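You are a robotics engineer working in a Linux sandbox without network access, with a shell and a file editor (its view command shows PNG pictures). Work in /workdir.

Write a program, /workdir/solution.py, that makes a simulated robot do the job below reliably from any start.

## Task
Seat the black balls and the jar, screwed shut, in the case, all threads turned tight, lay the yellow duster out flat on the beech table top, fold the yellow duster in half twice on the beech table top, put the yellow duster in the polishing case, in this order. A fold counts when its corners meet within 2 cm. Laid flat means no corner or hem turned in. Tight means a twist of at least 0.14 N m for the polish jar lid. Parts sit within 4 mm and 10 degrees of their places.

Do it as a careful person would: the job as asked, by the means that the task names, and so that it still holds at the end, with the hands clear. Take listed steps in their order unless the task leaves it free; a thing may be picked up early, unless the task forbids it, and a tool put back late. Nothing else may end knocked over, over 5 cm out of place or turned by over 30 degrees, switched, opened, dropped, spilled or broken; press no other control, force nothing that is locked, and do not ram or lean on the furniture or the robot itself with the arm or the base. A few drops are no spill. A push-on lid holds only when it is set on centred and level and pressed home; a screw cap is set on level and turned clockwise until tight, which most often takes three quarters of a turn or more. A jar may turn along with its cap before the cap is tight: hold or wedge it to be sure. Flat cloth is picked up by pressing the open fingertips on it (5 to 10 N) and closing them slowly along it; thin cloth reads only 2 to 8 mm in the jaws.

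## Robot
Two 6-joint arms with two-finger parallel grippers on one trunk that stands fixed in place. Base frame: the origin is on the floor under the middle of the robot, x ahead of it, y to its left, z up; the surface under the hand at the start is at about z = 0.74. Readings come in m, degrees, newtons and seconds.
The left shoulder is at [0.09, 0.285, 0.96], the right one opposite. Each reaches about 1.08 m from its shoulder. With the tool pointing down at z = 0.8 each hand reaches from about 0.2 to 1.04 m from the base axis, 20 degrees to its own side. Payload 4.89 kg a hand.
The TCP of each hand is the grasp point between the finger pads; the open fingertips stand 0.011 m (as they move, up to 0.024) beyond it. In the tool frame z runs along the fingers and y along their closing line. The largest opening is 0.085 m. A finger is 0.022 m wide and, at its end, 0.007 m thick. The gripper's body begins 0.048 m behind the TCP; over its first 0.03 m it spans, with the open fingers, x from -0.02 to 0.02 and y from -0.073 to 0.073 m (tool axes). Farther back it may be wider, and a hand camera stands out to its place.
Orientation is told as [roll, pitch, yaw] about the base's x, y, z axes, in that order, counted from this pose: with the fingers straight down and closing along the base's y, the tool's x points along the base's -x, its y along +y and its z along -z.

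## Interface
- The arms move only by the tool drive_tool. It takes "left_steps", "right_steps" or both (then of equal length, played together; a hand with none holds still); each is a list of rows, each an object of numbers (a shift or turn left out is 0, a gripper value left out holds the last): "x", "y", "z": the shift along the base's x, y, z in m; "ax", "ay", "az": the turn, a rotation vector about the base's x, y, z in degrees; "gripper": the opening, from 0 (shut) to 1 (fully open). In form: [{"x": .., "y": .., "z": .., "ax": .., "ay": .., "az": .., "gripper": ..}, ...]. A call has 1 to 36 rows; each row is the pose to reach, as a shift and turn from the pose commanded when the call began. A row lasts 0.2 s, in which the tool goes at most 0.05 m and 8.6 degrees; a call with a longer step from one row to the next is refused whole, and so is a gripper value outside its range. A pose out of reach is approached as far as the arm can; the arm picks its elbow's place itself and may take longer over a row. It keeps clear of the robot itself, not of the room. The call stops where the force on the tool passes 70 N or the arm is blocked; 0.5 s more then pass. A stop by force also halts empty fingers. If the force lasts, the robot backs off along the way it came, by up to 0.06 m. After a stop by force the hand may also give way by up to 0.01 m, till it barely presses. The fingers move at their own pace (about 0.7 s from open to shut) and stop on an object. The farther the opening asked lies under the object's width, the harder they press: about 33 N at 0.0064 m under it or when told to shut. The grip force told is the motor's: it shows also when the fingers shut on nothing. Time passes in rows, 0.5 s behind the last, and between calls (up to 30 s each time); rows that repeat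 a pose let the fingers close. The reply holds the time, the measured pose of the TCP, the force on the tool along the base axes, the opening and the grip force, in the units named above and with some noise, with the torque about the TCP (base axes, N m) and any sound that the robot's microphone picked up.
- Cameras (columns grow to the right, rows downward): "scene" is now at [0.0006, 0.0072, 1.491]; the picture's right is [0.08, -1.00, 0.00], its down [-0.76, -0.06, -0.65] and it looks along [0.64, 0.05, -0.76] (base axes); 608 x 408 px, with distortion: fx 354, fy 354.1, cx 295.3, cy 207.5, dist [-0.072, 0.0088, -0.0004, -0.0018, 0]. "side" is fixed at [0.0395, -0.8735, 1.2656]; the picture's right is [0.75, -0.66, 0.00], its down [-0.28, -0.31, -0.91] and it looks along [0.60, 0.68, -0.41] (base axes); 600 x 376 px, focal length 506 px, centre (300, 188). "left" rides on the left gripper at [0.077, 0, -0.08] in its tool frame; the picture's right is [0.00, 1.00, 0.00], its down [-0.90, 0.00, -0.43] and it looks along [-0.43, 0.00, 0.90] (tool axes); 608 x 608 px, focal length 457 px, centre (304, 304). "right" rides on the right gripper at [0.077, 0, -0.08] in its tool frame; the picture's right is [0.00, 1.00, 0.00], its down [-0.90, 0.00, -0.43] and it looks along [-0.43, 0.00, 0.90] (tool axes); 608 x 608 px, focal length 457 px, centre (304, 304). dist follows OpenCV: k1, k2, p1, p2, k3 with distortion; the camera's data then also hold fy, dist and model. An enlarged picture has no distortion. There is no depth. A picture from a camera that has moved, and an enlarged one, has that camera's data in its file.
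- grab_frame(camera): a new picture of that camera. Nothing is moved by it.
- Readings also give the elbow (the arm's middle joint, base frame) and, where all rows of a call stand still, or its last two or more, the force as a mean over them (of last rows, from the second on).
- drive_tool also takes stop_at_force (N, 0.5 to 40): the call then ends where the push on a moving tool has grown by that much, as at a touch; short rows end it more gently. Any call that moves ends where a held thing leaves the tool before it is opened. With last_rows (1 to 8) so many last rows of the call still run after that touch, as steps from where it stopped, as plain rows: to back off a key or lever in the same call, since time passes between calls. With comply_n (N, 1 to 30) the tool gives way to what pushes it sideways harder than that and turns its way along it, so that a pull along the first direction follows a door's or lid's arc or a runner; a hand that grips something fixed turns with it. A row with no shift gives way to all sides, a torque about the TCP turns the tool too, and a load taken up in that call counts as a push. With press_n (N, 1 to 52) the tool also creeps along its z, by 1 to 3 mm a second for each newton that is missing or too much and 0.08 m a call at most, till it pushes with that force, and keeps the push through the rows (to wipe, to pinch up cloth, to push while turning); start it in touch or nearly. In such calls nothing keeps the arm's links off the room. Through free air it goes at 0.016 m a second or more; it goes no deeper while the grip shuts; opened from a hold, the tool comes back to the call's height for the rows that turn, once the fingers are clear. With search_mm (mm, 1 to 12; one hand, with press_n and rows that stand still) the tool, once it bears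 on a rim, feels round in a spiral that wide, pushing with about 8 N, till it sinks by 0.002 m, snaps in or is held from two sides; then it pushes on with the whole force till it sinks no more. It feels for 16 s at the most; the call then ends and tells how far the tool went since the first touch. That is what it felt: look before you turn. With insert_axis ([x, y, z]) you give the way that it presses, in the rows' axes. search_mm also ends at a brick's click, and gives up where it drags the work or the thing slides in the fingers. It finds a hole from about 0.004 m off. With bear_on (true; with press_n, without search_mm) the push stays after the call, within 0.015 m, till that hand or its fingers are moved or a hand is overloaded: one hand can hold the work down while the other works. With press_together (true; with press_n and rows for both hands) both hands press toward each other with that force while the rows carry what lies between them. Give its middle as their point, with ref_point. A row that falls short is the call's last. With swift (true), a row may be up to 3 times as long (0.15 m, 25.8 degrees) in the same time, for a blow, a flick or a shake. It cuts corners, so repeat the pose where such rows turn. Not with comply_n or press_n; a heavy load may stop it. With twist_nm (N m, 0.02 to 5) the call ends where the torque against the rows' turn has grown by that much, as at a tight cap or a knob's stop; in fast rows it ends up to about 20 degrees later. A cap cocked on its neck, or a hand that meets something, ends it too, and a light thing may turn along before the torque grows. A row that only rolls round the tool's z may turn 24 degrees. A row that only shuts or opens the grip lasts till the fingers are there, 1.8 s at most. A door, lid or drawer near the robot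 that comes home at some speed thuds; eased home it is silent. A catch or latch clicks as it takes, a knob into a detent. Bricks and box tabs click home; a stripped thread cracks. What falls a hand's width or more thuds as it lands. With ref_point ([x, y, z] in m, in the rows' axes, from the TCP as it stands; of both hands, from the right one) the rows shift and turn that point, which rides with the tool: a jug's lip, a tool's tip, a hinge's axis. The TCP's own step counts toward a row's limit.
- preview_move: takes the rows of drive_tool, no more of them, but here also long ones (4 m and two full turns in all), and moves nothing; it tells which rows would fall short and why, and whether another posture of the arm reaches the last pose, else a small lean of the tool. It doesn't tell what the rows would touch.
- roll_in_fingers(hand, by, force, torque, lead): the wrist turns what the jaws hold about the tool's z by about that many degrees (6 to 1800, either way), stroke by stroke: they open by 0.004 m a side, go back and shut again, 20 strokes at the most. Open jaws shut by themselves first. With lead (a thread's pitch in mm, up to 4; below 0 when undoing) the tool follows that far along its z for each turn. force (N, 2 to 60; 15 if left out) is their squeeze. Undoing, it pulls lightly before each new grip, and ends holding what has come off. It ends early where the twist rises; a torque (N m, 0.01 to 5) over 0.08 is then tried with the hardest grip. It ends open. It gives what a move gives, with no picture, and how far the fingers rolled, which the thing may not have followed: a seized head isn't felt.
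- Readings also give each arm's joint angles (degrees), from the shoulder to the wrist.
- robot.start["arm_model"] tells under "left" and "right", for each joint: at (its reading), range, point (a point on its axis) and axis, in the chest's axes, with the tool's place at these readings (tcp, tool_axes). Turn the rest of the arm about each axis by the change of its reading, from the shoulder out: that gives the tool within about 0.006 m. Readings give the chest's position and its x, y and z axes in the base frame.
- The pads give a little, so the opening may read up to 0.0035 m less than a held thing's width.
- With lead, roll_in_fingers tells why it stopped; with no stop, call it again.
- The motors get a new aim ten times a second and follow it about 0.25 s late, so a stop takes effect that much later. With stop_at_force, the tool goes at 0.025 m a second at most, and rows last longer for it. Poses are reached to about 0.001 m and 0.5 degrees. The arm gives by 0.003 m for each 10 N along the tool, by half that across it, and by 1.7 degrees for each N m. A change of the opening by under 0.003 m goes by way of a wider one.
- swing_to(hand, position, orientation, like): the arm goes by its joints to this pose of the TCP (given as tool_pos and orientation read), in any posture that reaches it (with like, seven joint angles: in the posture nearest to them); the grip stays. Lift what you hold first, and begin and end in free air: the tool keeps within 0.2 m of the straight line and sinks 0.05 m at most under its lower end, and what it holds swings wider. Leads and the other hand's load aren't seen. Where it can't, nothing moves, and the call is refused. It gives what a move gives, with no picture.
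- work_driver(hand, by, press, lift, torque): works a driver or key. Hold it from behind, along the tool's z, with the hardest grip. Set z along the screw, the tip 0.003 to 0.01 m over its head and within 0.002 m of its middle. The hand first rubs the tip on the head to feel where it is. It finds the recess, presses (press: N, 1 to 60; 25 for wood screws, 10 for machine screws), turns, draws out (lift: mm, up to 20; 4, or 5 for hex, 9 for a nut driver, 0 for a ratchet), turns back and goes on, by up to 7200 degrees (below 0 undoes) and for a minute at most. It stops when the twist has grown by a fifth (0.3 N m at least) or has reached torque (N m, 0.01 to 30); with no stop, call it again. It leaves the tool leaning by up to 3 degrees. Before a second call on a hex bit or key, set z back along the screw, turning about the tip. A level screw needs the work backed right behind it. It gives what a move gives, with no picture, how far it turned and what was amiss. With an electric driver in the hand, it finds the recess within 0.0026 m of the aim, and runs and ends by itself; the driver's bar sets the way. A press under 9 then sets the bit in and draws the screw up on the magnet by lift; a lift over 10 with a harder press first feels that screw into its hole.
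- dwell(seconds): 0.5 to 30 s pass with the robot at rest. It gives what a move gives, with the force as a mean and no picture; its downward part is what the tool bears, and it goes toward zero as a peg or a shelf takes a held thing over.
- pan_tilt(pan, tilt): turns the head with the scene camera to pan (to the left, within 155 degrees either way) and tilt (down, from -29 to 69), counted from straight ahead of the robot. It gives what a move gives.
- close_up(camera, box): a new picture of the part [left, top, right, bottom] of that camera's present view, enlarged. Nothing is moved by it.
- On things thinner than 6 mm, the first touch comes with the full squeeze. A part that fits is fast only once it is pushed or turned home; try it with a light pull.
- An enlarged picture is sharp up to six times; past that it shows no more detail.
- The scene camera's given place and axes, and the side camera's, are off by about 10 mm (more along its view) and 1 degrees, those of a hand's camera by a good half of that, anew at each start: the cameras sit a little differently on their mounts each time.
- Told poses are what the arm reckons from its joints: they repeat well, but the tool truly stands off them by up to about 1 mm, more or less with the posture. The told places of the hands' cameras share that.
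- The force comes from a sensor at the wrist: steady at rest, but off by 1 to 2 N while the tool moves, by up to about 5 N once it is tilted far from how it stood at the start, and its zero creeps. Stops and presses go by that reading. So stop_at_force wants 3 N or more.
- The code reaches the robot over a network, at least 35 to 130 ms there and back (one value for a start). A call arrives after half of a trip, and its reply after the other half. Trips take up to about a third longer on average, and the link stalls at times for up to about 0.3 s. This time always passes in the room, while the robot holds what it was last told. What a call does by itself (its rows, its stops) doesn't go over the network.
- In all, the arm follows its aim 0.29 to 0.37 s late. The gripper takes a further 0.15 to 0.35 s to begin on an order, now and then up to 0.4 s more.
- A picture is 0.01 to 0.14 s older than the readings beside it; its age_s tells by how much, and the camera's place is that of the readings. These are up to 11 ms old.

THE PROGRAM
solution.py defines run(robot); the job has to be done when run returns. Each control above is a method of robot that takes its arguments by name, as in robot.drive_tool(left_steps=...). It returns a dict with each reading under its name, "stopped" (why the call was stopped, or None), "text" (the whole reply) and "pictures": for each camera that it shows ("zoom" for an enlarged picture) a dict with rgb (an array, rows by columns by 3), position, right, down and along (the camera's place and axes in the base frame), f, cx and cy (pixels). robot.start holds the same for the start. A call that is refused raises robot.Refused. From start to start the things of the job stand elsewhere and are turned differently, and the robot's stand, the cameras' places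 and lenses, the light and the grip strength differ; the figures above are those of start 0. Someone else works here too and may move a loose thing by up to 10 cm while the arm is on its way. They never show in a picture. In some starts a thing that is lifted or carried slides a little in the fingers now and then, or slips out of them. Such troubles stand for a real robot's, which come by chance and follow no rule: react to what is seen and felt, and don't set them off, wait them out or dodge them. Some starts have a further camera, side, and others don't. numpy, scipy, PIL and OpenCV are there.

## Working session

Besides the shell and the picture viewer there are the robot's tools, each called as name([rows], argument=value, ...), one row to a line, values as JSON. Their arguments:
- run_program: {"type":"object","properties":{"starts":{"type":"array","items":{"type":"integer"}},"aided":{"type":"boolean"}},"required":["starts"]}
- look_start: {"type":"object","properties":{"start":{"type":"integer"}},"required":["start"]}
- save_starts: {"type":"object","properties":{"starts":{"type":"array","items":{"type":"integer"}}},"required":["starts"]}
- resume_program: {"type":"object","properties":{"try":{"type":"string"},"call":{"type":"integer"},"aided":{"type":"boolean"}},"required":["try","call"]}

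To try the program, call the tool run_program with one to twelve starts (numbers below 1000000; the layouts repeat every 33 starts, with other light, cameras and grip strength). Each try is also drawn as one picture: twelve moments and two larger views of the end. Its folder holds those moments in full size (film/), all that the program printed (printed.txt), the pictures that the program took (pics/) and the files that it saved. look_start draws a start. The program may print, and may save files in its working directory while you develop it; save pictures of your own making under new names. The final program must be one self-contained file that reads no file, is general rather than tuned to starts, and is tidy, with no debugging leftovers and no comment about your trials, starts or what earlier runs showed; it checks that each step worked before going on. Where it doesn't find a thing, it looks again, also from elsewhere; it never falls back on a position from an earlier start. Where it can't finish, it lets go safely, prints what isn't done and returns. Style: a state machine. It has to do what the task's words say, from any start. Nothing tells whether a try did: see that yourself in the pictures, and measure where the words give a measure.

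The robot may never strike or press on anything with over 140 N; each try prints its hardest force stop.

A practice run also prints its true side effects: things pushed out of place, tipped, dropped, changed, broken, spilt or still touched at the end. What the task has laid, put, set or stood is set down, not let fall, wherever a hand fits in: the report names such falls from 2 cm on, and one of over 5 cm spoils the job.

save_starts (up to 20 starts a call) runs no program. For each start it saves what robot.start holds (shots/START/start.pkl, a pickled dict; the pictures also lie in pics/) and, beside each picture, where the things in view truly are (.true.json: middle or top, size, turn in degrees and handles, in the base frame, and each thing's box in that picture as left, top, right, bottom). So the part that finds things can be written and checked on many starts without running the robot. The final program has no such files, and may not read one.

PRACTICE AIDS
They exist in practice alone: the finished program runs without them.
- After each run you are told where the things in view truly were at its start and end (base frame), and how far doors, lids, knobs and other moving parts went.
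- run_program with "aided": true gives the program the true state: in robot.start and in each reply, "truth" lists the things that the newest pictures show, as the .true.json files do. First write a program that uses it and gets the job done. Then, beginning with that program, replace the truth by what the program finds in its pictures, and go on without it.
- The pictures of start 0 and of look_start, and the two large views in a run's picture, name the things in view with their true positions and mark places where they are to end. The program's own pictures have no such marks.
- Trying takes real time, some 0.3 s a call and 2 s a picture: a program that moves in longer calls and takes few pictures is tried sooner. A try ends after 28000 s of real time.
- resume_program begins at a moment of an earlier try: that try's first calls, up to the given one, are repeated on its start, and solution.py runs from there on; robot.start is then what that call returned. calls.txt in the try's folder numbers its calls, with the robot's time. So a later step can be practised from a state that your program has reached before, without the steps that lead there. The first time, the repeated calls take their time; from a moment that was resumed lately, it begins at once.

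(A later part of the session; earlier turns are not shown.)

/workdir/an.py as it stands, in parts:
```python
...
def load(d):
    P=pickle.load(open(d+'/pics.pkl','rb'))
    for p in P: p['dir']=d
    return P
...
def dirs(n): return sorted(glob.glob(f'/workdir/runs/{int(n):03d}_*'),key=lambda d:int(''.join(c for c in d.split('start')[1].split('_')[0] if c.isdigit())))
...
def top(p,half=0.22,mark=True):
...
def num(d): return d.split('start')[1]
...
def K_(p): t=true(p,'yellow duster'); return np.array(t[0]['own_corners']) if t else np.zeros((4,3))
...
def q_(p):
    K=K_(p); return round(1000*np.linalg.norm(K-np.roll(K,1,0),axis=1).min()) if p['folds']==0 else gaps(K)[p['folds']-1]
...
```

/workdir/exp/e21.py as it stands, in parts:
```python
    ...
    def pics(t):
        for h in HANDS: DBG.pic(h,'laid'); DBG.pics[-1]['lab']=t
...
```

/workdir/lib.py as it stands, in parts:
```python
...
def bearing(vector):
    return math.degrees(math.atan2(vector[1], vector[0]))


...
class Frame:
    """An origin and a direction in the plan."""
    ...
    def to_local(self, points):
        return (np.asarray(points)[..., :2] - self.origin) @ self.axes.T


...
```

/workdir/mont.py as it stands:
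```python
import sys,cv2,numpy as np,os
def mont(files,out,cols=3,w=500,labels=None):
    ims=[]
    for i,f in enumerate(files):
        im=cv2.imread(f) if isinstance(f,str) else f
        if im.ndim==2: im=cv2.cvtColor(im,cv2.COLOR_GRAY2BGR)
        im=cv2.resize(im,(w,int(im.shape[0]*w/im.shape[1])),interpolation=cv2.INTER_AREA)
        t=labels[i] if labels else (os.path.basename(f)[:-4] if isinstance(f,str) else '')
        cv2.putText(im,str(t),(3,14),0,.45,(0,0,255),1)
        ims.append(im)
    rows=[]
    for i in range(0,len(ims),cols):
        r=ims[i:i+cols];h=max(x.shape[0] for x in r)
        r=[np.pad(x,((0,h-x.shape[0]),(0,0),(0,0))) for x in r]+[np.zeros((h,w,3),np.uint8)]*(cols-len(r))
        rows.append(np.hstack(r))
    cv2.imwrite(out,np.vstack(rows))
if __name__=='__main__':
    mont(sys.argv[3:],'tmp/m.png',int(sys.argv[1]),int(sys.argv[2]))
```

View /workdir/tmp/m.png

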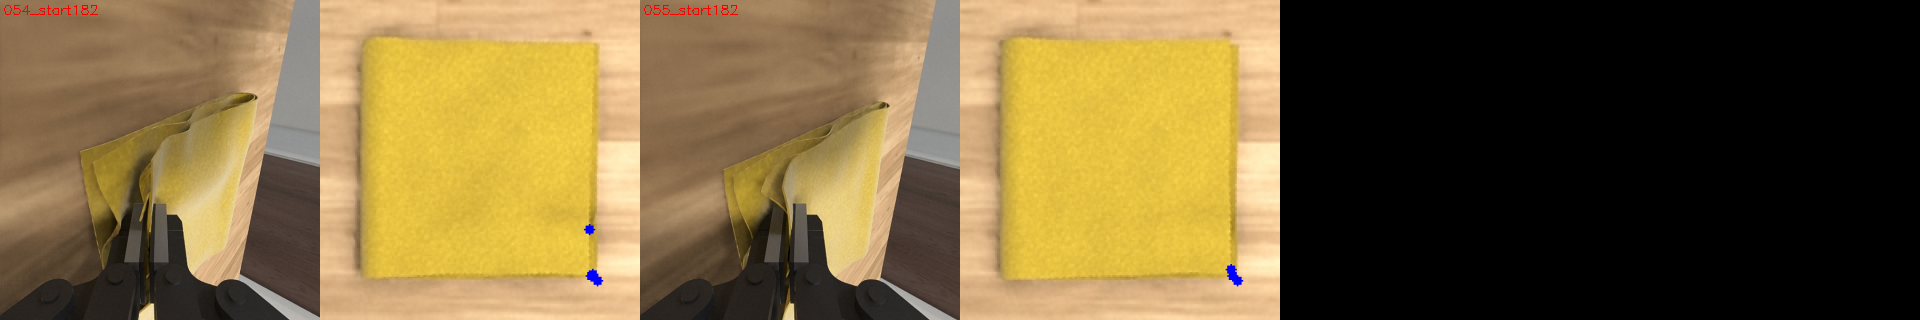

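```bash
cd /workdir && cat > tmp/a.py <<'E'
from an import *
ims=[];lab=[]
for d in dirs(48):
    P=[p for p in load(d) if p['tag']=='duster']
    for i,p in enumerate(P):
        if p['folds'] and p.get('op') in('pair','single') or (p['folds'] and p.get('op')=='slide' and i+1<len(P) and P[i+1]['folds']==0) or p.get('op')=='fold1' and 'setback' in p:
            Q=P[i:i+7]
            ims+=[top(q,.19) for q in Q]+[np.zeros((9,9,3),'u1')]*(7-len(Q));lab+=[f"{num(d)} {q.get('op')}"+'!'*('setback' in q) for q in Q]+['']*(7-len(Q))
            print(num(d),[(q.get('op'),q.get('widths',[0])[0]) for q in Q if 'widths' in q])
        if p.get('op')=='fold1': print('   F1',num(d),p['n'],p['widths'],q_(P[i+1]))
mont(ims,'tmp/m.png',14,140,lab)
E
python3 - < tmp/a.py
```

```text
   F1 165 336 [[0.002, 0.002], [0.002, 0.002]] 10
165 [('single', [0.0]), ('single', [0.0015]), ('pair', [0.002, 0.0028]), ('pair', [0.0041, 0.002])]
   F1 165 575 [[0.002, 0.002], [0.002, 0.002]] 9
167 [('fold1', [0.0032, 0.0028]), ('single', [0.0]), ('single', [0.0]), ('single', [0.0016]), ('pair', [0.0016, 0.002])]
   F1 167 423 [[0.0032, 0.0028]] 20
   F1 167 565 [[0.002, 0.002], [0.002, 0.002]] 6
   F1 169 270 [[0.003, 0.0022], [0.003, 0.0022]] 6
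169 [('single', [0.0]), ('single', [0.0019]), ('pair', [0.0019, 0.0019]), ('fold1', [0.003, 0.003]), ('fold2', [0.0019])]
   F1 169 403 [[0.003, 0.003], [0.003, 0.003]] 5
169 [('single', [0.0007]), ('single', [0.0015]), ('pair', [0.0015, 0.0]), ('pair', [0.0022, 0.0]), ('pair', [0.0022, 0.0]), ('pair', [0.0, 0.0019])]
   F1 171 264 [[0.0019, 0.0019], [0.0019, 0.0019]] 10
171 [('single', [0.0019]), ('pair', [0.0088, 0.0016]), ('pair', [0.0019, 0.0019]), ('pair', [0.0019, 0.0]), ('pair', [0.0, 0.0019]), ('pair', [0.0019, 0.0024])]
   F1 171 459 [[0.0019, 0.0019], [0.0019, 0.0019]] 26
171 [('pair', [0.0029, 0.0016]), ('pair', [0.0019, 0.0019]), ('pair', [0.0019, 0.0019])]
   F1 173 241 [[0.0029, 0.0029], [0.0029, 0.0029]] 4
   F1 175 307 [[0.0017, 0.002], [0.0017, 0.002]] 6
175 [('single', [0.0017]), ('pair', [0.0017, 0.002]), ('pair', [0.002, 0.002])]
   F1 178 515 [[0.0035, 0.0026], [0.0035, 0.0026]] 186
178 [('single', [0.0019]), ('pair', [0.0019, 0.0019]), ('fold1', [0.0026, 0.0026]), ('fold2', [0.0019])]
   F1 178 592 [[0.0026, 0.0026], [0.0026, 0.0026]] 3
   F1 182 211 [[0.0019, 0.0019], [0.0019, 0.0019]] 12
182 [('single', [0.0011]), ('single', [0.0]), ('single', [0.0019]), ('pair', [0.0019, 0.0019]), ('pair', [0.0015, 0.0019])]
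   F1 182 411 [[0.0033, 0.003], [0.0033, 0.003]] 205
182 [('pair', [0.0019, 0.0019]), ('pair', [0.0, 0.0019]), ('pair', [0.0019, 0.0]), ('pair', [0.0019, 0.0022]), ('pair', [0.0019, 0.0019])]
   F1 182 573 [[0.003, 0.003], [0.003, 0.003]] 6
   F1 185 307 [[0.0019, 0.0019], [0.0019, 0.0019]] 17
185 [('pair', [0.0019, 0.0019]), ('single', [0.0013]), ('single', [0.0029]), ('pair', [0.0024, 0.0016])]
   F1 189 316 [[0.0021, 0.0021], [0.0021, 0.0021]] 17
189 [('single', [0.0021]), ('pair', [0.0021, 0.0021]), ('pair', [0.0, 0.0015]), ('pair', [0.0036, 0.0015])]
   F1 193 267 [[0.002, 0.002], [0.002, 0.002]] 25
193 [('single', [0.0023]), ('pair', [0.0026, 0.002]), ('pair', [0.002, 0.0033]), ('pair', [0.002, 0.002])]
   F1 193 459 [[0.002, 0.002], [0.002, 0.002]] 7
193 [('pair', [0.0026, 0.0043]), ('pair', [0.004, 0.0036]), ('single', [0.0017]), ('pair', [0.002, 0.002])]
   F1 196 335 [[0.0019, 0.0024], [0.0019, 0.0024]] 10
196 [('single', [0.0019]), ('pair', [0.0029, 0.0019]), ('pair', [0.0031, 0.0024]), ('pair', [0.0017, 0.0017])]
```

View /workdir/tmp/m.png

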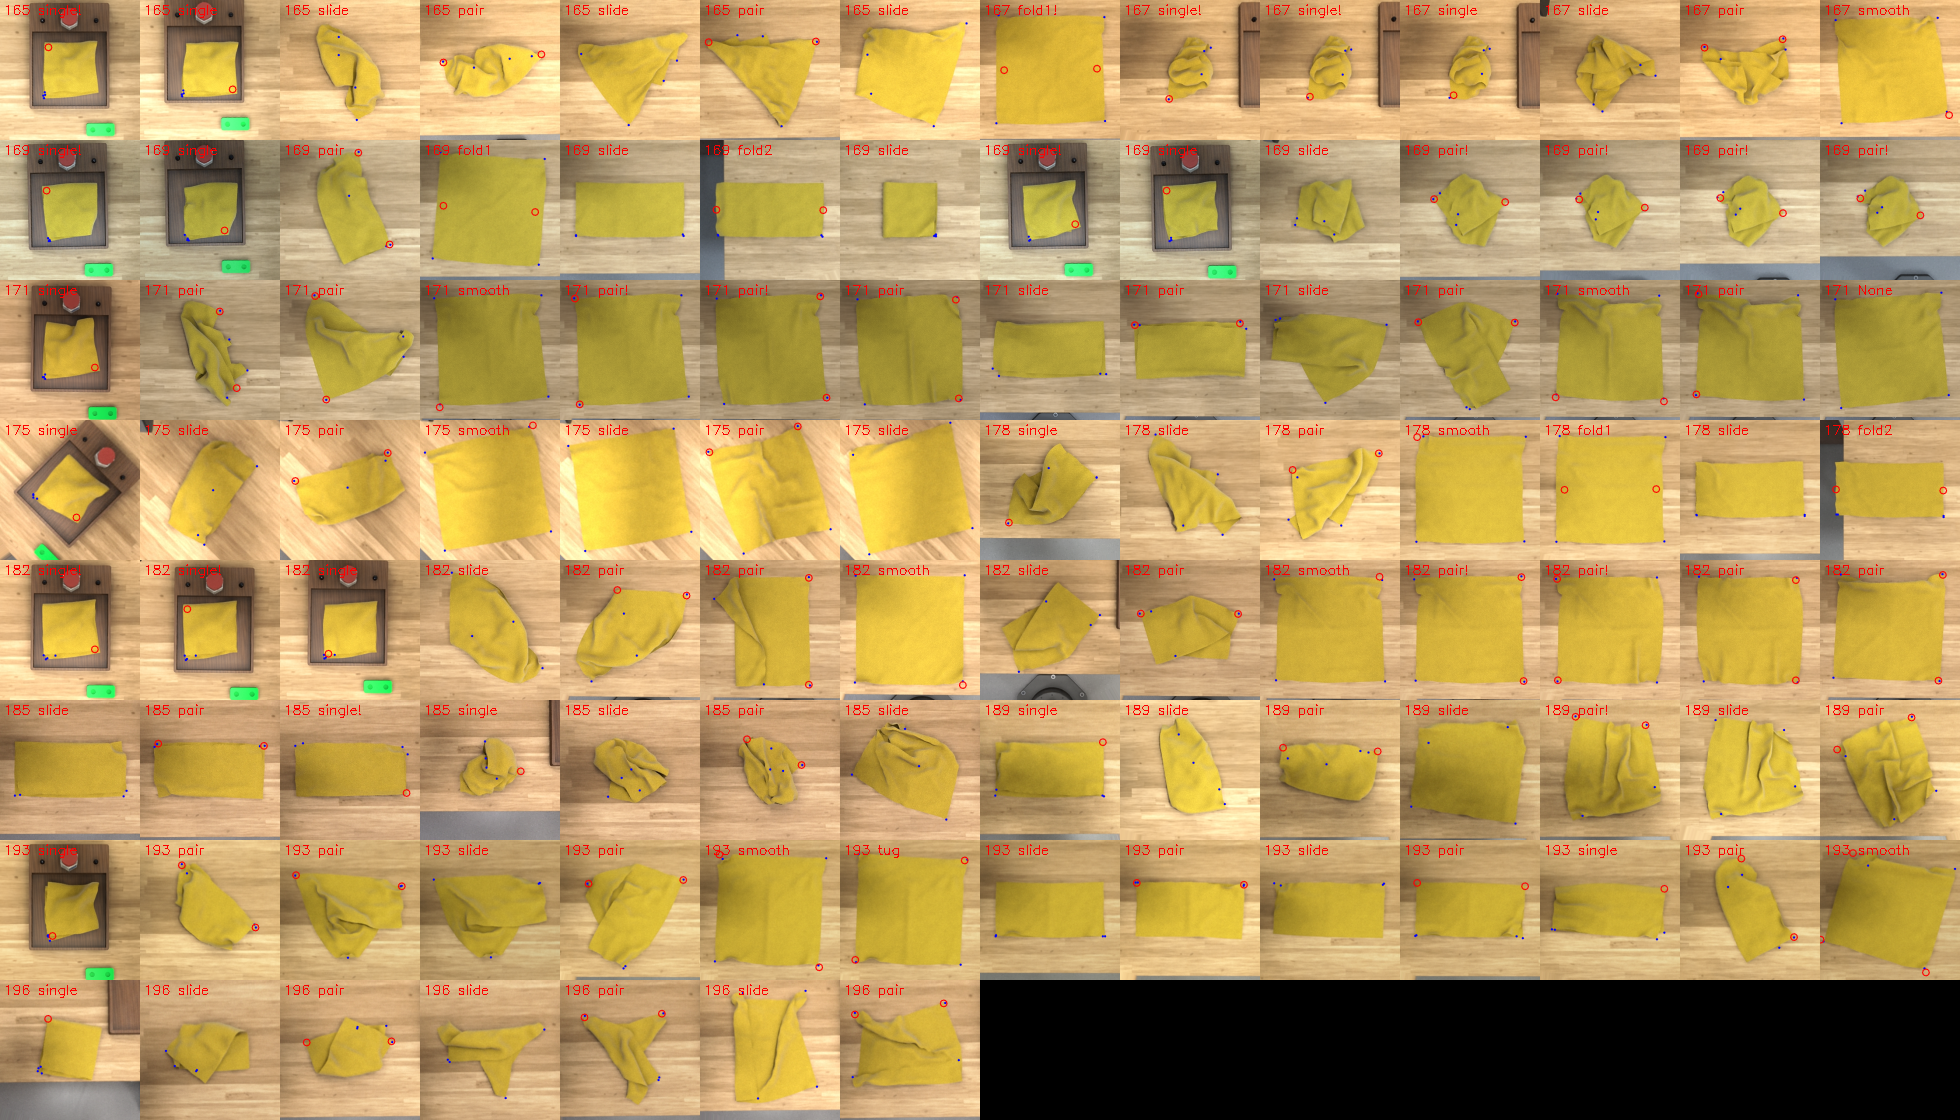

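```bash
cd /workdir && L(){ awk -v a=$2 -v b=$3 '{n=substr($1,2)+0} n>=a&&n<=b' runs/048_start$1/log.txt | cut -c1-400 | sed "s/'left_steps'/L/; s/'right_steps'/R/"; echo; }; L 178 521 534; L 182 423 434; L 171 411 420;  L 182 473 482
```

```text
#521 t1044.6   . drive_tool {L: 12, 'stop_at_force': 4.0} l [0.786, 0.1259, 0.7648] [-90.8, 0.0, 0.1] w 0.0346 g 0.2000 F [-0.3, 0.5, 2.1] Tz 0.0000 stopped in row 7 (left hand): the force on the tool changed by as much as was asked; the commanded pose now lies on the row's line, as far along as the tool got
#522 t1046.7   . drive_tool {R: 12, 'stop_at_force': 4.0} r [0.781, -0.1268, 0.7633] [89.2, 0.1, -0.4] w 0.0346 g 0.1000 F [-1.1, -1.1, 1.5] Tz 0.0100 stopped in row 7 (right hand): the force on the tool changed by as much as was asked; the commanded pose now lies on the row's line, as far along as the tool got
#523 t1048.4   . drive_tool {L: 5, R: 5, 'press_n': 7} l [0.786, 0.1259, 0.7647] [-90.8, 0.0, 0.2] w 0.0346 g 0.2000 F [-1.5, 1.4, 6.9] Tz 0.0100 r [0.7812, -0.1268, 0.7631] [89.2, 0.1, -0.4] w 0.0346 g 0.5000 F [-2.1, -2.1, 7.2] Tz -0.0100 
#524 t1054.4   . drive_tool {L: 12, R: 12, 'press_n': 7} l [0.7864, 0.1256, 0.7658] [-90.8, 0.1, -0.0] w 0.0035 g 0.2000 F [-0.2, 0.7, 1.7] Tz 0.0000 r [0.7814, -0.1265, 0.7648] [89.2, 0.4, -0.4] w 0.0026 g 1.0000 F [0.0, -1.1, 0.5] Tz 0.0000 stopped in row 10 (right hand): the held thing left the tool; the commanded pose is now the measured one
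#525 t1056.0   . drive_tool {L: 4, R: 4} l [0.7863, 0.1256, 0.7722] [-90.8, 0.2, -0.0] w 0.0035 g 0.0000 F [-1.5, 1.1, 0.5] Tz -0.0100 r [0.7814, -0.1266, 0.7712] [89.2, 0.4, -0.4] w 0.0026 g 1.2000 F [-0.6, -0.8, 0.0] Tz -0.0200 
#525 t1056.0 NOTE widths 0.0035 0.0026
#526 t1059.0   . drive_tool {L: 11, R: 11} l [0.786, 0.1257, 0.944] [-90.8, 0.2, -0.0] w 0.0035 g 0.1000 F [-1.1, 1.1, 0.9] Tz -0.0100 r [0.7814, -0.1267, 0.9436] [89.2, 0.1, -0.3] w 0.0026 g 1.3000 F [-0.9, -0.5, 0.0] Tz -0.0300 
#526 t1059.0 NOTE widths 0.0035 0.0026
#527 t1067.0   . drive_tool {L: 36, R: 36} l [0.821, 0.1271, 0.7916] [-90.3, -23.6, -2.3] w 0.0035 g 0.0000 F [1.5, 1.2, 1.0] Tz 0.0800 r [0.8213, -0.1278, 0.7912] [89.8, -23.3, 2.7] w 0.0026 g 0.9000 F [-0.9, -0.1, -0.1] Tz -0.0200 
#528 t1068.7   . drive_tool {L: 4, R: 4} l [0.8449, 0.1277, 0.7703] [-90.4, -19.8, -2.8] w 0.0035 g 0.1000 F [-0.1, 0.8, 1.1] Tz 0.0700 r [0.8448, -0.1275, 0.7707] [89.6, -19.6, 3.5] w 0.0029 g 1.4000 F [-1.5, 0.0, 0.1] Tz -0.0200 
#529 t1070.0   . drive_tool {L: 3, R: 3} l [0.8447, 0.128, 0.7728] [-90.4, -19.3, -2.9] w 0.0157 g 0.1000 F [0.5, 1.6, 0.7] Tz 0.0900 r [0.845, -0.1277, 0.7735] [89.6, -19.6, 3.5] w 0.0157 g 0.0000 F [-0.9, -0.5, 1.2] Tz -0.0600 
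#530 t1071.7   . drive_tool {L: 4, R: 4} l [0.8746, 0.1277, 0.7822] [-90.4, -11.5, -4.3] w 0.0157 g 0.0000 F [-0.1, 1.8, 0.5] Tz 0.0400 r [0.8748, -0.1284, 0.7823] [89.7, -11.5, 5.0] w 0.0157 g 0.1000 F [-0.9, -0.7, 0.8] Tz -0.0600 
#531 t1073.1   . drive_tool {L: 3, R: 3} l [0.8744, 0.1277, 0.8401] [-90.2, -9.6, -5.0] w 0.0157 g 0.0000 F [-0.2, 1.4, 0.8] Tz 0.0200 r [0.8745, -0.1281, 0.8404] [89.9, -9.6, 5.4] w 0.0157 g 0.0000 F [-0.8, -0.4, 0.9] Tz -0.0300 
#531 t1073.1 STATE INSPECT
#532 t1077.7   . drive_tool {L: 19, R: 19} l [0.7196, 0.0184, 1.1616] [-21.2, -2.0, 0.7] w 0.0851 g 0.0000 F [-0.5, 1.0, 0.1] Tz 0.0100 r [0.5224, -0.5487, 1.0396] [-32.1, -0.1, -0.0] w 0.0851 g 0.1000 F [-0.2, -1.5, 0.5] Tz -0.0200 
#533 t1078.8   . dwell {'seconds': 0.5} 
#534 t1078.8   . grab_frame {'camera': 'left'} pic 100

#423 t929.8   . drive_tool {L: 36, R: 36} l [0.5728, 0.2331, 0.7903] [-90.4, -35.4, 0.0] w 0.0033 g 0.1000 F [-1.0, -0.6, -3.1] Tz 0.0000 r [0.5734, -0.0171, 0.7903] [89.9, -35.0, 0.1] w 0.0030 g 0.4000 F [-0.6, -1.4, -0.7] Tz -0.0800 
#424 t931.4   . drive_tool {L: 4, R: 4} l [0.598, 0.2328, 0.7689] [-90.4, -35.4, 0.0] w 0.0033 g 0.1000 F [-0.7, -1.2, -2.3] Tz -0.0500 r [0.5987, -0.0172, 0.7696] [89.9, -35.0, 0.1] w 0.0030 g 0.3000 F [-0.3, -1.7, -0.8] Tz -0.1000 
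#425 t932.7   . drive_tool {L: 3, R: 3} l [0.5981, 0.233, 0.7722] [-90.4, -35.4, 0.0] w 0.0163 g 0.1000 F [-0.7, -0.9, -2.7] Tz -0.0300 r [0.5984, -0.0172, 0.7724] [89.9, -35.0, 0.1] w 0.0159 g 0.1000 F [-0.5, -1.4, -0.7] Tz -0.0800 
#426 t934.3   . drive_tool {L: 4, R: 4} l [0.6284, 0.233, 0.7809] [-90.4, -35.4, 0.0] w 0.0163 g 0.0000 F [-1.5, -0.7, -2.6] Tz -0.0100 r [0.6283, -0.0176, 0.7808] [89.9, -35.0, 0.1] w 0.0159 g 0.2000 F [-0.5, -1.5, -0.8] Tz -0.0900 
#427 t935.6   . drive_tool {L: 3, R: 3} l [0.628, 0.2328, 0.8404] [-90.4, -35.3, 0.0] w 0.0163 g 0.0000 F [-1.1, -1.1, -3.6] Tz -0.0600 r [0.6281, -0.0169, 0.8406] [89.9, -35.0, 0.1] w 0.0159 g 0.1000 F [-0.4, -1.5, -1.1] Tz -0.0900 
#427 t935.6 STATE INSPECT
#428 t940.2   . drive_tool {L: 19, R: 19} l [0.5367, 0.0997, 1.1645] [-20.5, -11.1, 4.2] w 0.0851 g 0.1000 F [-0.3, -0.5, -0.9] Tz -0.0100 r [0.5252, -0.5386, 1.0397] [-30.3, 0.0, 0.2] w 0.0851 g 0.1000 F [-0.2, 0.0, -0.1] Tz -0.0200 
#429 t941.3   . dwell {'seconds': 0.5} 
#430 t941.3   . grab_frame {'camera': 'left'} pic 65
#431 t945.3   . drive_tool {L: 15, R: 15} l [0.5216, 0.5508, 1.04] [32.2, 0.2, -0.1] w 0.0851 g 0.0000 F [0.5, -0.6, -0.4] Tz 0.0000 r [0.4902, 0.0127, 1.1646] [32.2, -10.0, -6.5] w 0.0851 g 0.0000 F [-0.2, -1.2, -0.7] Tz -0.0300 
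#432 t946.4   . dwell {'seconds': 0.5} 
#433 t946.4   . grab_frame {'camera': 'right'} pic 66
#433 t946.4 TRUE seen [[0.549, 0.01, 0.741], [0.358, 0.084, 0.741], [0.512, -0.137, 0.741], [0.485, -0.112, 0.741]] open 0.4100 top 0.7730 {}
#433 t946.4 NOTE folds 1 cover 0.4079
#433 t946.4 STATE SPREAD
#433 t946.4 NOTE op slide cost 0.0000
#434 t952.1   . drive_tool {L: 22, R: 22} l [0.4725, -0.0008, 0.8598] [-113.7, 0.0, 0.3] w 0.0803 g 0.0000 F [1.0, -0.4, -0.2] Tz 0.0000 r [0.5252, -0.5386, 1.0399] [-30.5, -0.1, -0.1] w 0.0803 g 0.0000 F [-0.4, 0.0, -0.5] Tz -0.0100 

#411 t898.9   . drive_tool {L: 5, R: 5} l [0.4552, 0.1619, 0.7792] [22.4, 9.3, 3.7] w 0.0360 g 0.0000 F [0.1, -0.9, 0.0] Tz 0.0300 r [0.7157, 0.1739, 0.7795] [-17.4, -9.5, 3.0] w 0.0360 g 0.0000 F [0.2, 0.8, -0.2] Tz 0.0200 
#412 t900.9   . drive_tool {L: 12, 'stop_at_force': 4.0} l [0.4554, 0.1618, 0.7657] [22.4, 9.2, 3.7] w 0.0365 g 1.0000 F [0.2, -0.4, 0.9] Tz 0.0100 stopped in row 7 (left hand): the force on the tool changed by as much as was asked; the commanded pose now lies on the row's line, as far along as the tool got
#413 t902.9   . drive_tool {R: 12, 'stop_at_force': 4.0} r [0.7161, 0.1737, 0.7666] [-17.4, -9.5, 3.1] w 0.0360 g 0.0000 F [-1.0, 0.2, 0.5] Tz 0.0000 stopped in row 7 (right hand): the force on the tool changed by as much as was asked; the commanded pose now lies on the row's line, as far along as the tool got
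#414 t904.5   . drive_tool {L: 5, R: 5, 'press_n': 7} l [0.4563, 0.1617, 0.7656] [22.4, 9.2, 3.6] w 0.0365 g 0.7000 F [-1.5, -0.5, 7.6] Tz 0.0200 r [0.716, 0.1744, 0.7661] [-17.4, -9.1, 3.3] w 0.0365 g 1.3000 F [0.6, -0.1, 6.8] Tz -0.0200 
#415 t908.0   . drive_tool {L: 12, R: 12, 'press_n': 7} l [0.4628, 0.146, 0.7667] [22.3, 9.4, 3.9] w 0.0019 g 34.8000 F [-0.9, 0.7, 6.8] Tz 0.0100 r [0.7105, 0.1575, 0.7671] [-17.1, -9.4, 3.3] w 0.0000 g 3.7000 F [0.8, 2.6, 7.3] Tz 0.0400 
#416 t909.8   . drive_tool {L: 4, R: 4} l [0.4628, 0.1457, 0.7707] [22.3, 9.4, 3.9] w 0.0019 g 35.1000 F [-0.3, -0.6, -0.3] Tz 0.0100 r [0.7098, 0.1564, 0.77] [-17.1, -9.8, 3.1] w 0.0000 g 3.7000 F [0.0, 0.4, -0.6] Tz 0.0000 stopped in row 4 (right hand): the held thing left the tool; the commanded pose is now the measured one
#416 t909.8 NOTE widths 0.0019 0.0000
#416 t909.8 NOTE setback the fingers have no hold of the duster
#417 t911.1   . drive_tool {L: 11, 'stop_at_force': 4.0} l [0.463, 0.1457, 0.7668] [22.3, 9.4, 3.9] w 0.0019 g 34.9000 F [0.1, -1.3, 0.6] Tz 0.0300 stopped in row 4 (left hand): the force on the tool changed by as much as was asked; the commanded pose now lies on the row's line, as far along as the tool got
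#418 t912.4   . drive_tool {L: 3} l [0.4628, 0.1456, 0.7688] [22.3, 9.4, 3.9] w 0.0179 g 0.1000 F [0.4, -0.6, 0.0] Tz 0.0100 
#419 t913.9   . drive_tool {L: 4} l [0.4629, 0.146, 0.8397] [22.3, 9.4, 3.9] w 0.0179 g 0.2000 F [0.0, -0.7, -0.4] Tz 0.0000 
#420 t915.2   . drive_tool {R: 3} r [0.7101, 0.1564, 0.7719] [-17.1, -9.8, 3.1] w 0.0160 g 0.1000 F [-0.2, 0.8, -0.8] Tz 0.0200 

#473 t1044.7   . grab_frame {'camera': 'left'} pic 69
#473 t1044.7 TRUE seen [[0.401, -0.048, 0.742], [0.687, -0.04, 0.741], [0.679, 0.252, 0.741], [0.403, 0.248, 0.741]] open 0.9500 top 0.7500 {}
#473 t1044.7 NOTE folds 0 cover 0.9561
#473 t1044.7 NOTE sides [0.2776, 0.2833, 0.291, 0.2944] dent 0.0050 step 0.0131
#473 t1044.7 STATE SPREAD
#473 t1044.7 NOTE op pair picks [[0.4026, -0.0459], [0.6846, -0.0398]] cost 1.5253 ends [[0.6532, -0.0145, 0.7693, 70.0, 3.4202, 9.3969], [0.6529, 0.2308, 0.7693, 110.0, 3.4202, -9.3969]]
#474 t1050.5   . drive_tool {L: 15, R: 15} l [0.673, -0.0102, 0.8607] [21.0, -9.1, -3.7] w 0.0359 g 0.0000 F [0.6, -0.5, -1.2] Tz 0.0300 r [0.4136, -0.0171, 0.8601] [-19.0, 9.5, -3.2] w 0.0359 g 0.0000 F [-0.3, -0.3, -0.4] Tz -0.0300 
#475 t1052.3   . drive_tool {R: 5, L: 5} l [0.6717, -0.0101, 0.7794] [21.0, -9.2, -3.7] w 0.0359 g 0.0000 F [0.1, -0.8, -0.7] Tz 0.0200 r [0.415, -0.0164, 0.7791] [-19.0, 9.5, -3.2] w 0.0359 g 0.1000 F [0.2, -0.4, -0.2] Tz -0.0200 
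#476 t1054.4   . drive_tool {R: 12, 'stop_at_force': 4.0} r [0.4152, -0.0161, 0.7644] [-19.0, 9.5, -3.2] w 0.0363 g 0.3000 F [-0.3, -0.7, 0.5] Tz -0.0100 stopped in row 8 (right hand): the force on the tool changed by as much as was asked; the commanded pose now lies on the row's line, as far along as the tool got
#477 t1056.4   . drive_tool {L: 12, 'stop_at_force': 4.0} l [0.6716, -0.01, 0.7654] [21.0, -9.1, -3.6] w 0.0363 g 0.5000 F [0.3, -0.6, -0.2] Tz 0.0100 stopped in row 7 (left hand): the force on the tool changed by as much as was asked; the commanded pose now lies on the row's line, as far along as the tool got
#478 t1058.2   . drive_tool {R: 5, L: 5, 'press_n': 7} l [0.6715, -0.0101, 0.7652] [21.1, -8.9, -3.5] w 0.0363 g 0.8000 F [0.8, -0.5, 7.2] Tz 0.0000 r [0.4153, -0.0158, 0.7641] [-19.0, 9.4, -3.4] w 0.0363 g 1.1000 F [-0.8, -1.0, 7.5] Tz -0.0200 
#479 t1061.5   . drive_tool {R: 12, L: 12, 'press_n': 7} l [0.6653, 0.0056, 0.7664] [21.0, -8.8, -4.0] w 0.0019 g 34.7000 F [0.8, -3.1, 6.8] Tz -0.0100 r [0.4218, 0.0004, 0.7656] [-19.0, 9.6, -3.1] w 0.0000 g 11.2000 F [-0.6, -2.2, 6.6] Tz 0.0000 
#480 t1063.2   . drive_tool {R: 4, L: 4} l [0.6646, 0.0066, 0.7686] [21.0, -9.0, -3.8] w 0.0019 g 35.0000 F [0.1, -1.1, -1.2] Tz -0.0200 r [0.4216, 0.0005, 0.7693] [-19.0, 9.5, -3.2] w 0.0000 g 11.6000 F [-0.1, -0.1, -0.6] Tz -0.0200 stopped in row 4 (right hand): the held thing left the tool; the commanded pose is now the measured one
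#480 t1063.2 NOTE widths 0.0000 0.0019
#480 t1063.2 NOTE setback the fingers have no hold of the duster
#481 t1064.5   . drive_tool {L: 10, 'stop_at_force': 4.0} l [0.6649, 0.0063, 0.7668] [21.0, -9.0, -3.8] w 0.0019 g 34.6000 F [0.6, -0.9, 0.2] Tz 0.0000 stopped in row 3 (left hand): the force on the tool changed by as much as was asked; the commanded pose now lies on the row's line, as far along as the tool got
#482 t1065.8   . drive_tool {L: 3} l [0.6647, 0.0063, 0.7683] [21.0, -9.0, -3.8] w 0.0181 g 0.1000 F [0.7, -0.7, -0.9] Tz 0.0000 
```

```bash
cd /workdir && cat tmp/g4.py; cat > tmp/a.py <<'E'
from an import *
import re
R=[]
for n in (36,43,44,48):
  for d in dirs(n):
    if not os.path.exists(d+'/pics.pkl'): continue
    P=[p for p in load(d) if p['tag']=='duster']
    log=open(d+'/log.txt').read().split('\n')
    for p,q in zip(P,P[1:]):
        if p.get('op')=='fold1' and K_(q).any():
            L=[l for l in log if l and p['n']<int(l.split()[0][1:])<q['n'] and "_steps': 12, 'press_n'" in l]
            g=re.findall(r'w (\S+) g (\S+)',L[0]); st=re.findall(r'row (\d+)',L[0])
            K=K_(q); A=K_(p); pk=np.array(p['picks']); f0=Frame(pk.mean(0),bearing(pk[1]-pk[0])+90)
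            if f0.axes[0][0]<0: f0=Frame(f0.origin,f0.angle+180)
            a=f0.to_local(A); o=[ [i for i in range(4) if np.sign(a[i,0])==sx and np.sign(a[i,1])==sy][0] for sy in (1,-1) for sx in (1,-1)]
            f1=Frame(K[:,:2].mean(0),bearing(K[o[0]]+K[o[1]]-K[o[2]]-K[o[3]])-90); k=np.c_[f1.to_local(K),K[:,2]]
            R.append((float(g[0][1])>10,q_(q),n,num(d),[(float(w)*1000,round(float(x))) for w,x in g],st,'L',np.round(1000*(k[o[1]]-k[o[0]])).astype(int).tolist(),'R',np.round(1000*(k[o[3]]-k[o[2]])).astype(int).tolist(),'pre x',[round(1000*(a[o[i]][0]+a[o[i+1]][0])) for i in (0,2)],'y',[round(1000*(a[o[i+1]][1]-a[o[i]][1])) for i in (0,2)],'z',np.round(1000*(A[o,2]-.741)).astype(int).tolist()))
for r in sorted(R,key=lambda r:r[:2]): print(*r)
E
python3 - < tmp/a.py; cp tmp/a.py tmp/g10.py;  grep -h "_steps': 12, 'press_n': [79]" runs/048*/log.txt | grep -c "left the tool"; grep -h "_steps': 12, 'press_n': [79]" runs/048*/log.txt | wc -l;  grep -h "left the tool" runs/048*/log.txt | sed 's/.*drive_tool \({[^}]*}\).*stopped in row \([0-9]*\).*/\1 \2/' | sort | uniq -c | sort -rn | head -30
```

```text
from an import *
ims=[];lab=[]
for n in (43,44):
  for d in dirs(n):
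    if not os.path.exists(d+'/pics.pkl'): continue
    P=[p for p in load(d) if p['tag']=='duster']
    for i,p in enumerate(P[:-1]):
        if p.get('op')=='fold1' and 'setback' not in p:
            A,B=K_(p),K_(P[i+1]); a,b=sorted(np.array(p['picks']),key=lambda q:-q[1]); F=Frame((a+b)/2,bearing(a-b)-90); L=F.to_local(A)
            o=[int(np.argmax(L@s)) for s in((1,1),(-1,1),(1,-1),(-1,-1))]; L=L[o]*1000; B=B[o]; A=A[o]
            G=Frame(B[:,:2].mean(0),bearing(B[:2].mean(0)-B[2:].mean(0))-90); M=G.to_local(B)*1000
            r=lambda x:np.round(x).astype(int).tolist()
            print(num(d),'ops',sum(q.get('op') in('pair','single') for q in P[:i]),'ang',r(F.angle),'pickerr',r([L[:2,0].mean(),L[2:,0].mean()]),'lat0',r([L[0,1]-L[1,1],L[2,1]-L[3,1]]),'len',r([L[0,0]-L[1,0],L[2,0]-L[3,0]]),'z0',r((A[:,2]-.741)*1000),'| dx',r([M[0,0]-M[1,0],M[2,0]-M[3,0]]),'lat',r([M[0,1]-M[1,1],M[2,1]-M[3,1]]),'z',r((B[:,2]-.741)*1000),gaps(K_(P[i+1]))[0],r(np.array(p['widths'][0])*1e4),'%.1f'%p['cost'])
            ims.append((gaps(K_(P[i+1]))[0],top(p,.18),num(d)))
ims.sort(key=lambda x:-x[0]); mont([x[1] for x in ims],'tmp/m.png',8,245,[f'{x[2]} {x[0]}' for x in ims])
False 3 48 178 [(2.9, 1), (3.8, 0)] ['10'] L [1, 1, 0] R [3, 0, 1] pre x [5, -1] y [11, 5] z [0, 0, 0, 0]
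False 4 43 119 [(2.9, 0), (2.9, 0)] ['10'] L [3, -3, 1] R [-1, -3, 2] pre x [-3, -3] y [-5, -4] z [0, -1, 1, 3]
False 4 48 173 [(2.9, 0), (2.9, 0)] ['10'] L [2, -2, 3] R [1, 3, 1] pre x [2, 3] y [-5, 2] z [0, 3, 0, 0]
False 5 44 144 [(2.5, 6), (2.1, 25)] [] L [1, 1, 5] R [2, 5, 1] pre x [0, -1] y [1, 7] z [0, 1, 0, 0]
False 5 48 169 [(3.0, 0), (3.0, 1)] ['10'] L [2, 0, 1] R [4, 2, 1] pre x [0, 2] y [2, -4] z [1, 0, 3, 0]
False 6 48 169 [(3.0, 0), (2.2, 1)] ['10'] L [5, -2, 2] R [3, 0, 3] pre x [-1, -2] y [-4, -3] z [0, 0, 3, 0]
False 6 48 182 [(3.0, 0), (3.0, 0)] ['10'] L [1, -3, 3] R [3, 5, 1] pre x [-1, 4] y [-3, 5] z [1, 0, 0, 0]
False 7 48 193 [(2.0, 10), (2.0, 12)] [] L [-3, 1, 2] R [0, 7, 2] pre x [-15, -3] y [2, 4] z [16, 1, 3, 0]
False 9 44 137 [(2.7, 4), (2.5, 4)] [] L [5, -7, 1] R [2, -4, 0] pre x [0, 0] y [-5, -3] z [1, 0, 0, 0]
False 16 43 112 [(2.4, 3), (2.4, 5)] [] L [-1, 2, 2] R [6, 8, 13] pre x [1, 3] y [6, 7] z [1, 0, 1, 12]
False 18 43 105 [(2.7, 0), (2.7, 0)] ['10'] L [1, -4, 17] R [7, 8, 15] pre x [-2, 5] y [-5, 8] z [2, 16, 1, 15]
False 26 48 171 [(2.4, 6), (2.4, 4)] [] L [20, 16, 3] R [1, 17, 2] pre x [9, 7] y [14, 1] z [0, 0, 1, 0]
False 186 48 178 [(3.5, 0), (2.6, 1)] ['10'] L [-116, 145, 0] R [-1, 0, 1] pre x [0, 5] y [-5, -14] z [0, 0, 0, 0]
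False 205 48 182 [(3.3, 0), (3.0, 0)] ['10'] L [-166, 120, 0] R [20, -31, 0] pre x [-3, -1] y [-11, 3] z [1, 0, 0, 0]
False 262 44 147 [(0.4, 2), (2.0, 8)] [] L [-262, -2, -1] R [-264, 0, 0] pre x [0, -2] y [4, 2] z [1, 0, 0, 0]
True 2 44 156 [(1.9, 30), (1.9, 29)] [] L [2, 0, 0] R [0, 1, 1] pre x [3, -2] y [6, 1] z [0, 0, 4, 0]
True 6 43 100 [(1.9, 12), (2.6, 5)] [] L [2, -1, 3] R [0, 6, 1] pre x [-1, -3] y [-5, 7] z [0, 1, 0, 0]
True 6 43 127 [(2.1, 20), (2.1, 20)] [] L [2, 0, 1] R [5, 2, 2] pre x [1, -2] y [1, 0] z [1, 0, 2, 0]
True 6 44 142 [(1.5, 42), (1.9, 42)] [] L [-1, -6, 0] R [-2, 3, 3] pre x [-1, -4] y [5, 11] z [5, 0, 3, 1]
True 6 44 147 [(2.0, 17), (2.0, 24)] [] L [3, 0, 5] R [1, 4, 1] pre x [3, -2] y [5, 6] z [0, 2, 0, 0]
True 6 48 167 [(2.0, 41), (2.0, 42)] [] L [0, -1, 6] R [4, 0, 1] pre x [3, -1] y [5, 2] z [0, 2, 0, 0]
True 6 48 175 [(1.7, 41), (2.0, 40)] [] L [1, -5, 2] R [4, -2, 0] pre x [-2, 0] y [3, 4] z [1, 0, 4, 0]
True 7 36 78 [(2.0, 22), (2.0, 22)] [] L [2, 1, 3] R [0, 7, 1] pre x [-1, -4] y [3, 7] z [6, 0, 3, 0]
True 7 43 107 [(1.9, 37), (1.9, 36)] [] L [-2, 6, 0] R [-1, 7, 2] pre x [-1, -1] y [7, 11] z [0, 0, 0, 0]
True 9 43 119 [(2.0, 12), (2.0, 31)] [] L [-1, -1, 0] R [2, 4, 8] pre x [-3, 5] y [0, -5] z [2, 0, 0, 5]
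True 9 44 152 [(2.0, 39), (2.0, 22)] [] L [1, 1, 7] R [3, 8, 3] pre x [3, 0] y [0, 6] z [0, 4, 0, 2]
True 9 48 165 [(2.0, 30), (2.0, 29)] [] L [1, 9, 2] R [2, 7, 1] pre x [4, -1] y [16, 9] z [1, 0, 3, 0]
True 10 43 116 [(2.0, 35), (2.0, 35)] [] L [2, 1, 6] R [6, 8, 1] pre x [2, 2] y [6, 7] z [0, 1, 0, 0]
True 10 48 165 [(2.0, 30), (2.0, 30)] [] L [5, -2, 8] R [0, 9, 4] pre x [0, -2] y [0, 9] z [0, 6, 4, 0]
True 10 48 171 [(1.9, 34), (1.9, 34)] [] L [0, 3, 0] R [1, 10, 2] pre x [3, 0] y [7, 9] z [0, 0, 0, 0]
True 10 48 196 [(1.9, 32), (2.4, 6)] [] L [3, 9, 1] R [1, 10, -1] pre x [7, 0] y [11, 12] z [0, 4, 0, 0]
True 12 44 152 [(2.0, 38), (2.0, 38)] [] L [-1, -1, 4] R [2, 11, 5] pre x [-2, 1] y [-2, 10] z [1, 1, 0, 5]
True 12 48 182 [(1.9, 35), (1.9, 30)] [] L [3, -2, 11] R [7, 4, 1] pre x [1, 1] y [0, 4] z [0, 9, 0, 0]
True 14 43 124 [(2.0, 30), (2.0, 30)] [] L [4, 0, 0] R [3, 9, 10] pre x [2, 2] y [8, 5] z [1, 0, 3, 7]
True 15 44 135 [(2.0, 38), (2.0, 38)] [] L [1, -10, 9] R [3, -3, 14] pre x [-5, 5] y [-15, -11] z [2, 6, 0, 8]
True 17 48 185 [(1.9, 42), (1.9, 42)] [] L [2, -14, 1] R [14, -5, 8] pre x [-1, 0] y [-6, 3] z [0, 0, 0, 6]
True 17 48 189 [(2.1, 30), (2.1, 30)] [] L [16, -4, 3] R [2, 4, 1] pre x [0, 1] y [-11, -5] z [0, 3, 0, 0]
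True 18 43 105 [(1.9, 15), (3.5, 5)] [] L [2, -16, 2] R [13, -9, 8] pre x [-3, 2] y [-15, -9] z [0, 0, 2, 3]
True 19 43 122 [(2.0, 20), (2.0, 41)] [] L [7, -10, 14] R [11, -11, 0] pre x [4, 7] y [-6, -14] z [3, 13, 1, 0]
True 19 44 133 [(2.0, 19), (2.0, 15)] [] L [2, -6, 2] R [17, -1, 9] pre x [1, 2] y [3, 1] z [2, 0, 3, 6]
True 19 44 139 [(1.9, 11), (1.9, 13)] [] L [4, 1, 8] R [-1, 19, 2] pre x [3, -6] y [3, 18] z [0, 8, 0, 0]
True 20 44 137 [(2.0, 10), (2.0, 23)] [] L [2, 6, 0] R [2, 20, 1] pre x [6, -3] y [13, 20] z [0, 0, 0, 0]
True 20 48 167 [(2.0, 30), (2.8, 0)] ['10'] L [43, 104, 1] R [11, 17, -1] pre x [6, -1] y [11, 6] z [0, 0, 1, 10]
True 21 44 161 [(2.0, 43), (2.0, 42)] [] L [3, 2, 0] R [7, 8, 18] pre x [4, 10] y [6, 7] z [0, 0, 0, 16]
True 22 43 102 [(1.9, 21), (1.9, 43)] [] L [0, 3, 0] R [9, 10, 18] pre x [2, -2] y [11, 13] z [0, 0, 5, 15]
True 25 48 193 [(2.0, 29), (2.0, 14)] [] L [-5, -21, 13] R [2, -7, 0] pre x [-2, 3] y [-21, -8] z [4, 16, 0, 0]
True 41 44 137 [(2.0, 23), (2.0, 23)] [] L [0, -22, 1] R [35, -21, -1] pre x [1, 5] y [-7, -12] z [0, 0, 0, 1]
9
158
      8 {'left_steps': 12, 'right_steps': 12, 'press_n': 7} 10
      5 {'left_steps': 5} 3
      2 {'right_steps': 5} 3
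      1 {'right_steps': 5} 4
      1 {'right_steps': 4} 4
      1 {'right_steps': 4, 'left_steps': 4} 4
      1 {'right_steps': 36, 'left_steps': 36} 11
      1 {'right_steps': 27} 8
      1 {'right_steps': 25} 12
      1 {'left_steps': 4, 'right_steps': 4} 4
      1 {'left_steps': 32} 29
      1 {'left_steps': 12, 'right_steps': 12, 'press_n': 7} 9
      1 {'left_steps': 11, 'right_steps': 11} 7
      1 #92 t148.2 NOTE setback stopped in row 12 (right hand): the held thing left the tool; the commanded pose is now the measured one
      1 #435 t947.0 NOTE setback stopped in row 7 (left hand): the held thing left the tool; the commanded pose is now the measured one
      1 #362 t809.6 NOTE setback stopped in row 29 (left hand): the held thing left the tool; the commanded pose is now the measured one
      1 #233 t413.8 NOTE setback stopped in row 11 (left hand): the held thing left the tool; the commanded pose is now the measured one
      1 #161 t249.8 NOTE setback stopped in row 8 (right hand): the held thing left the tool; the commanded pose is now the measured one
```

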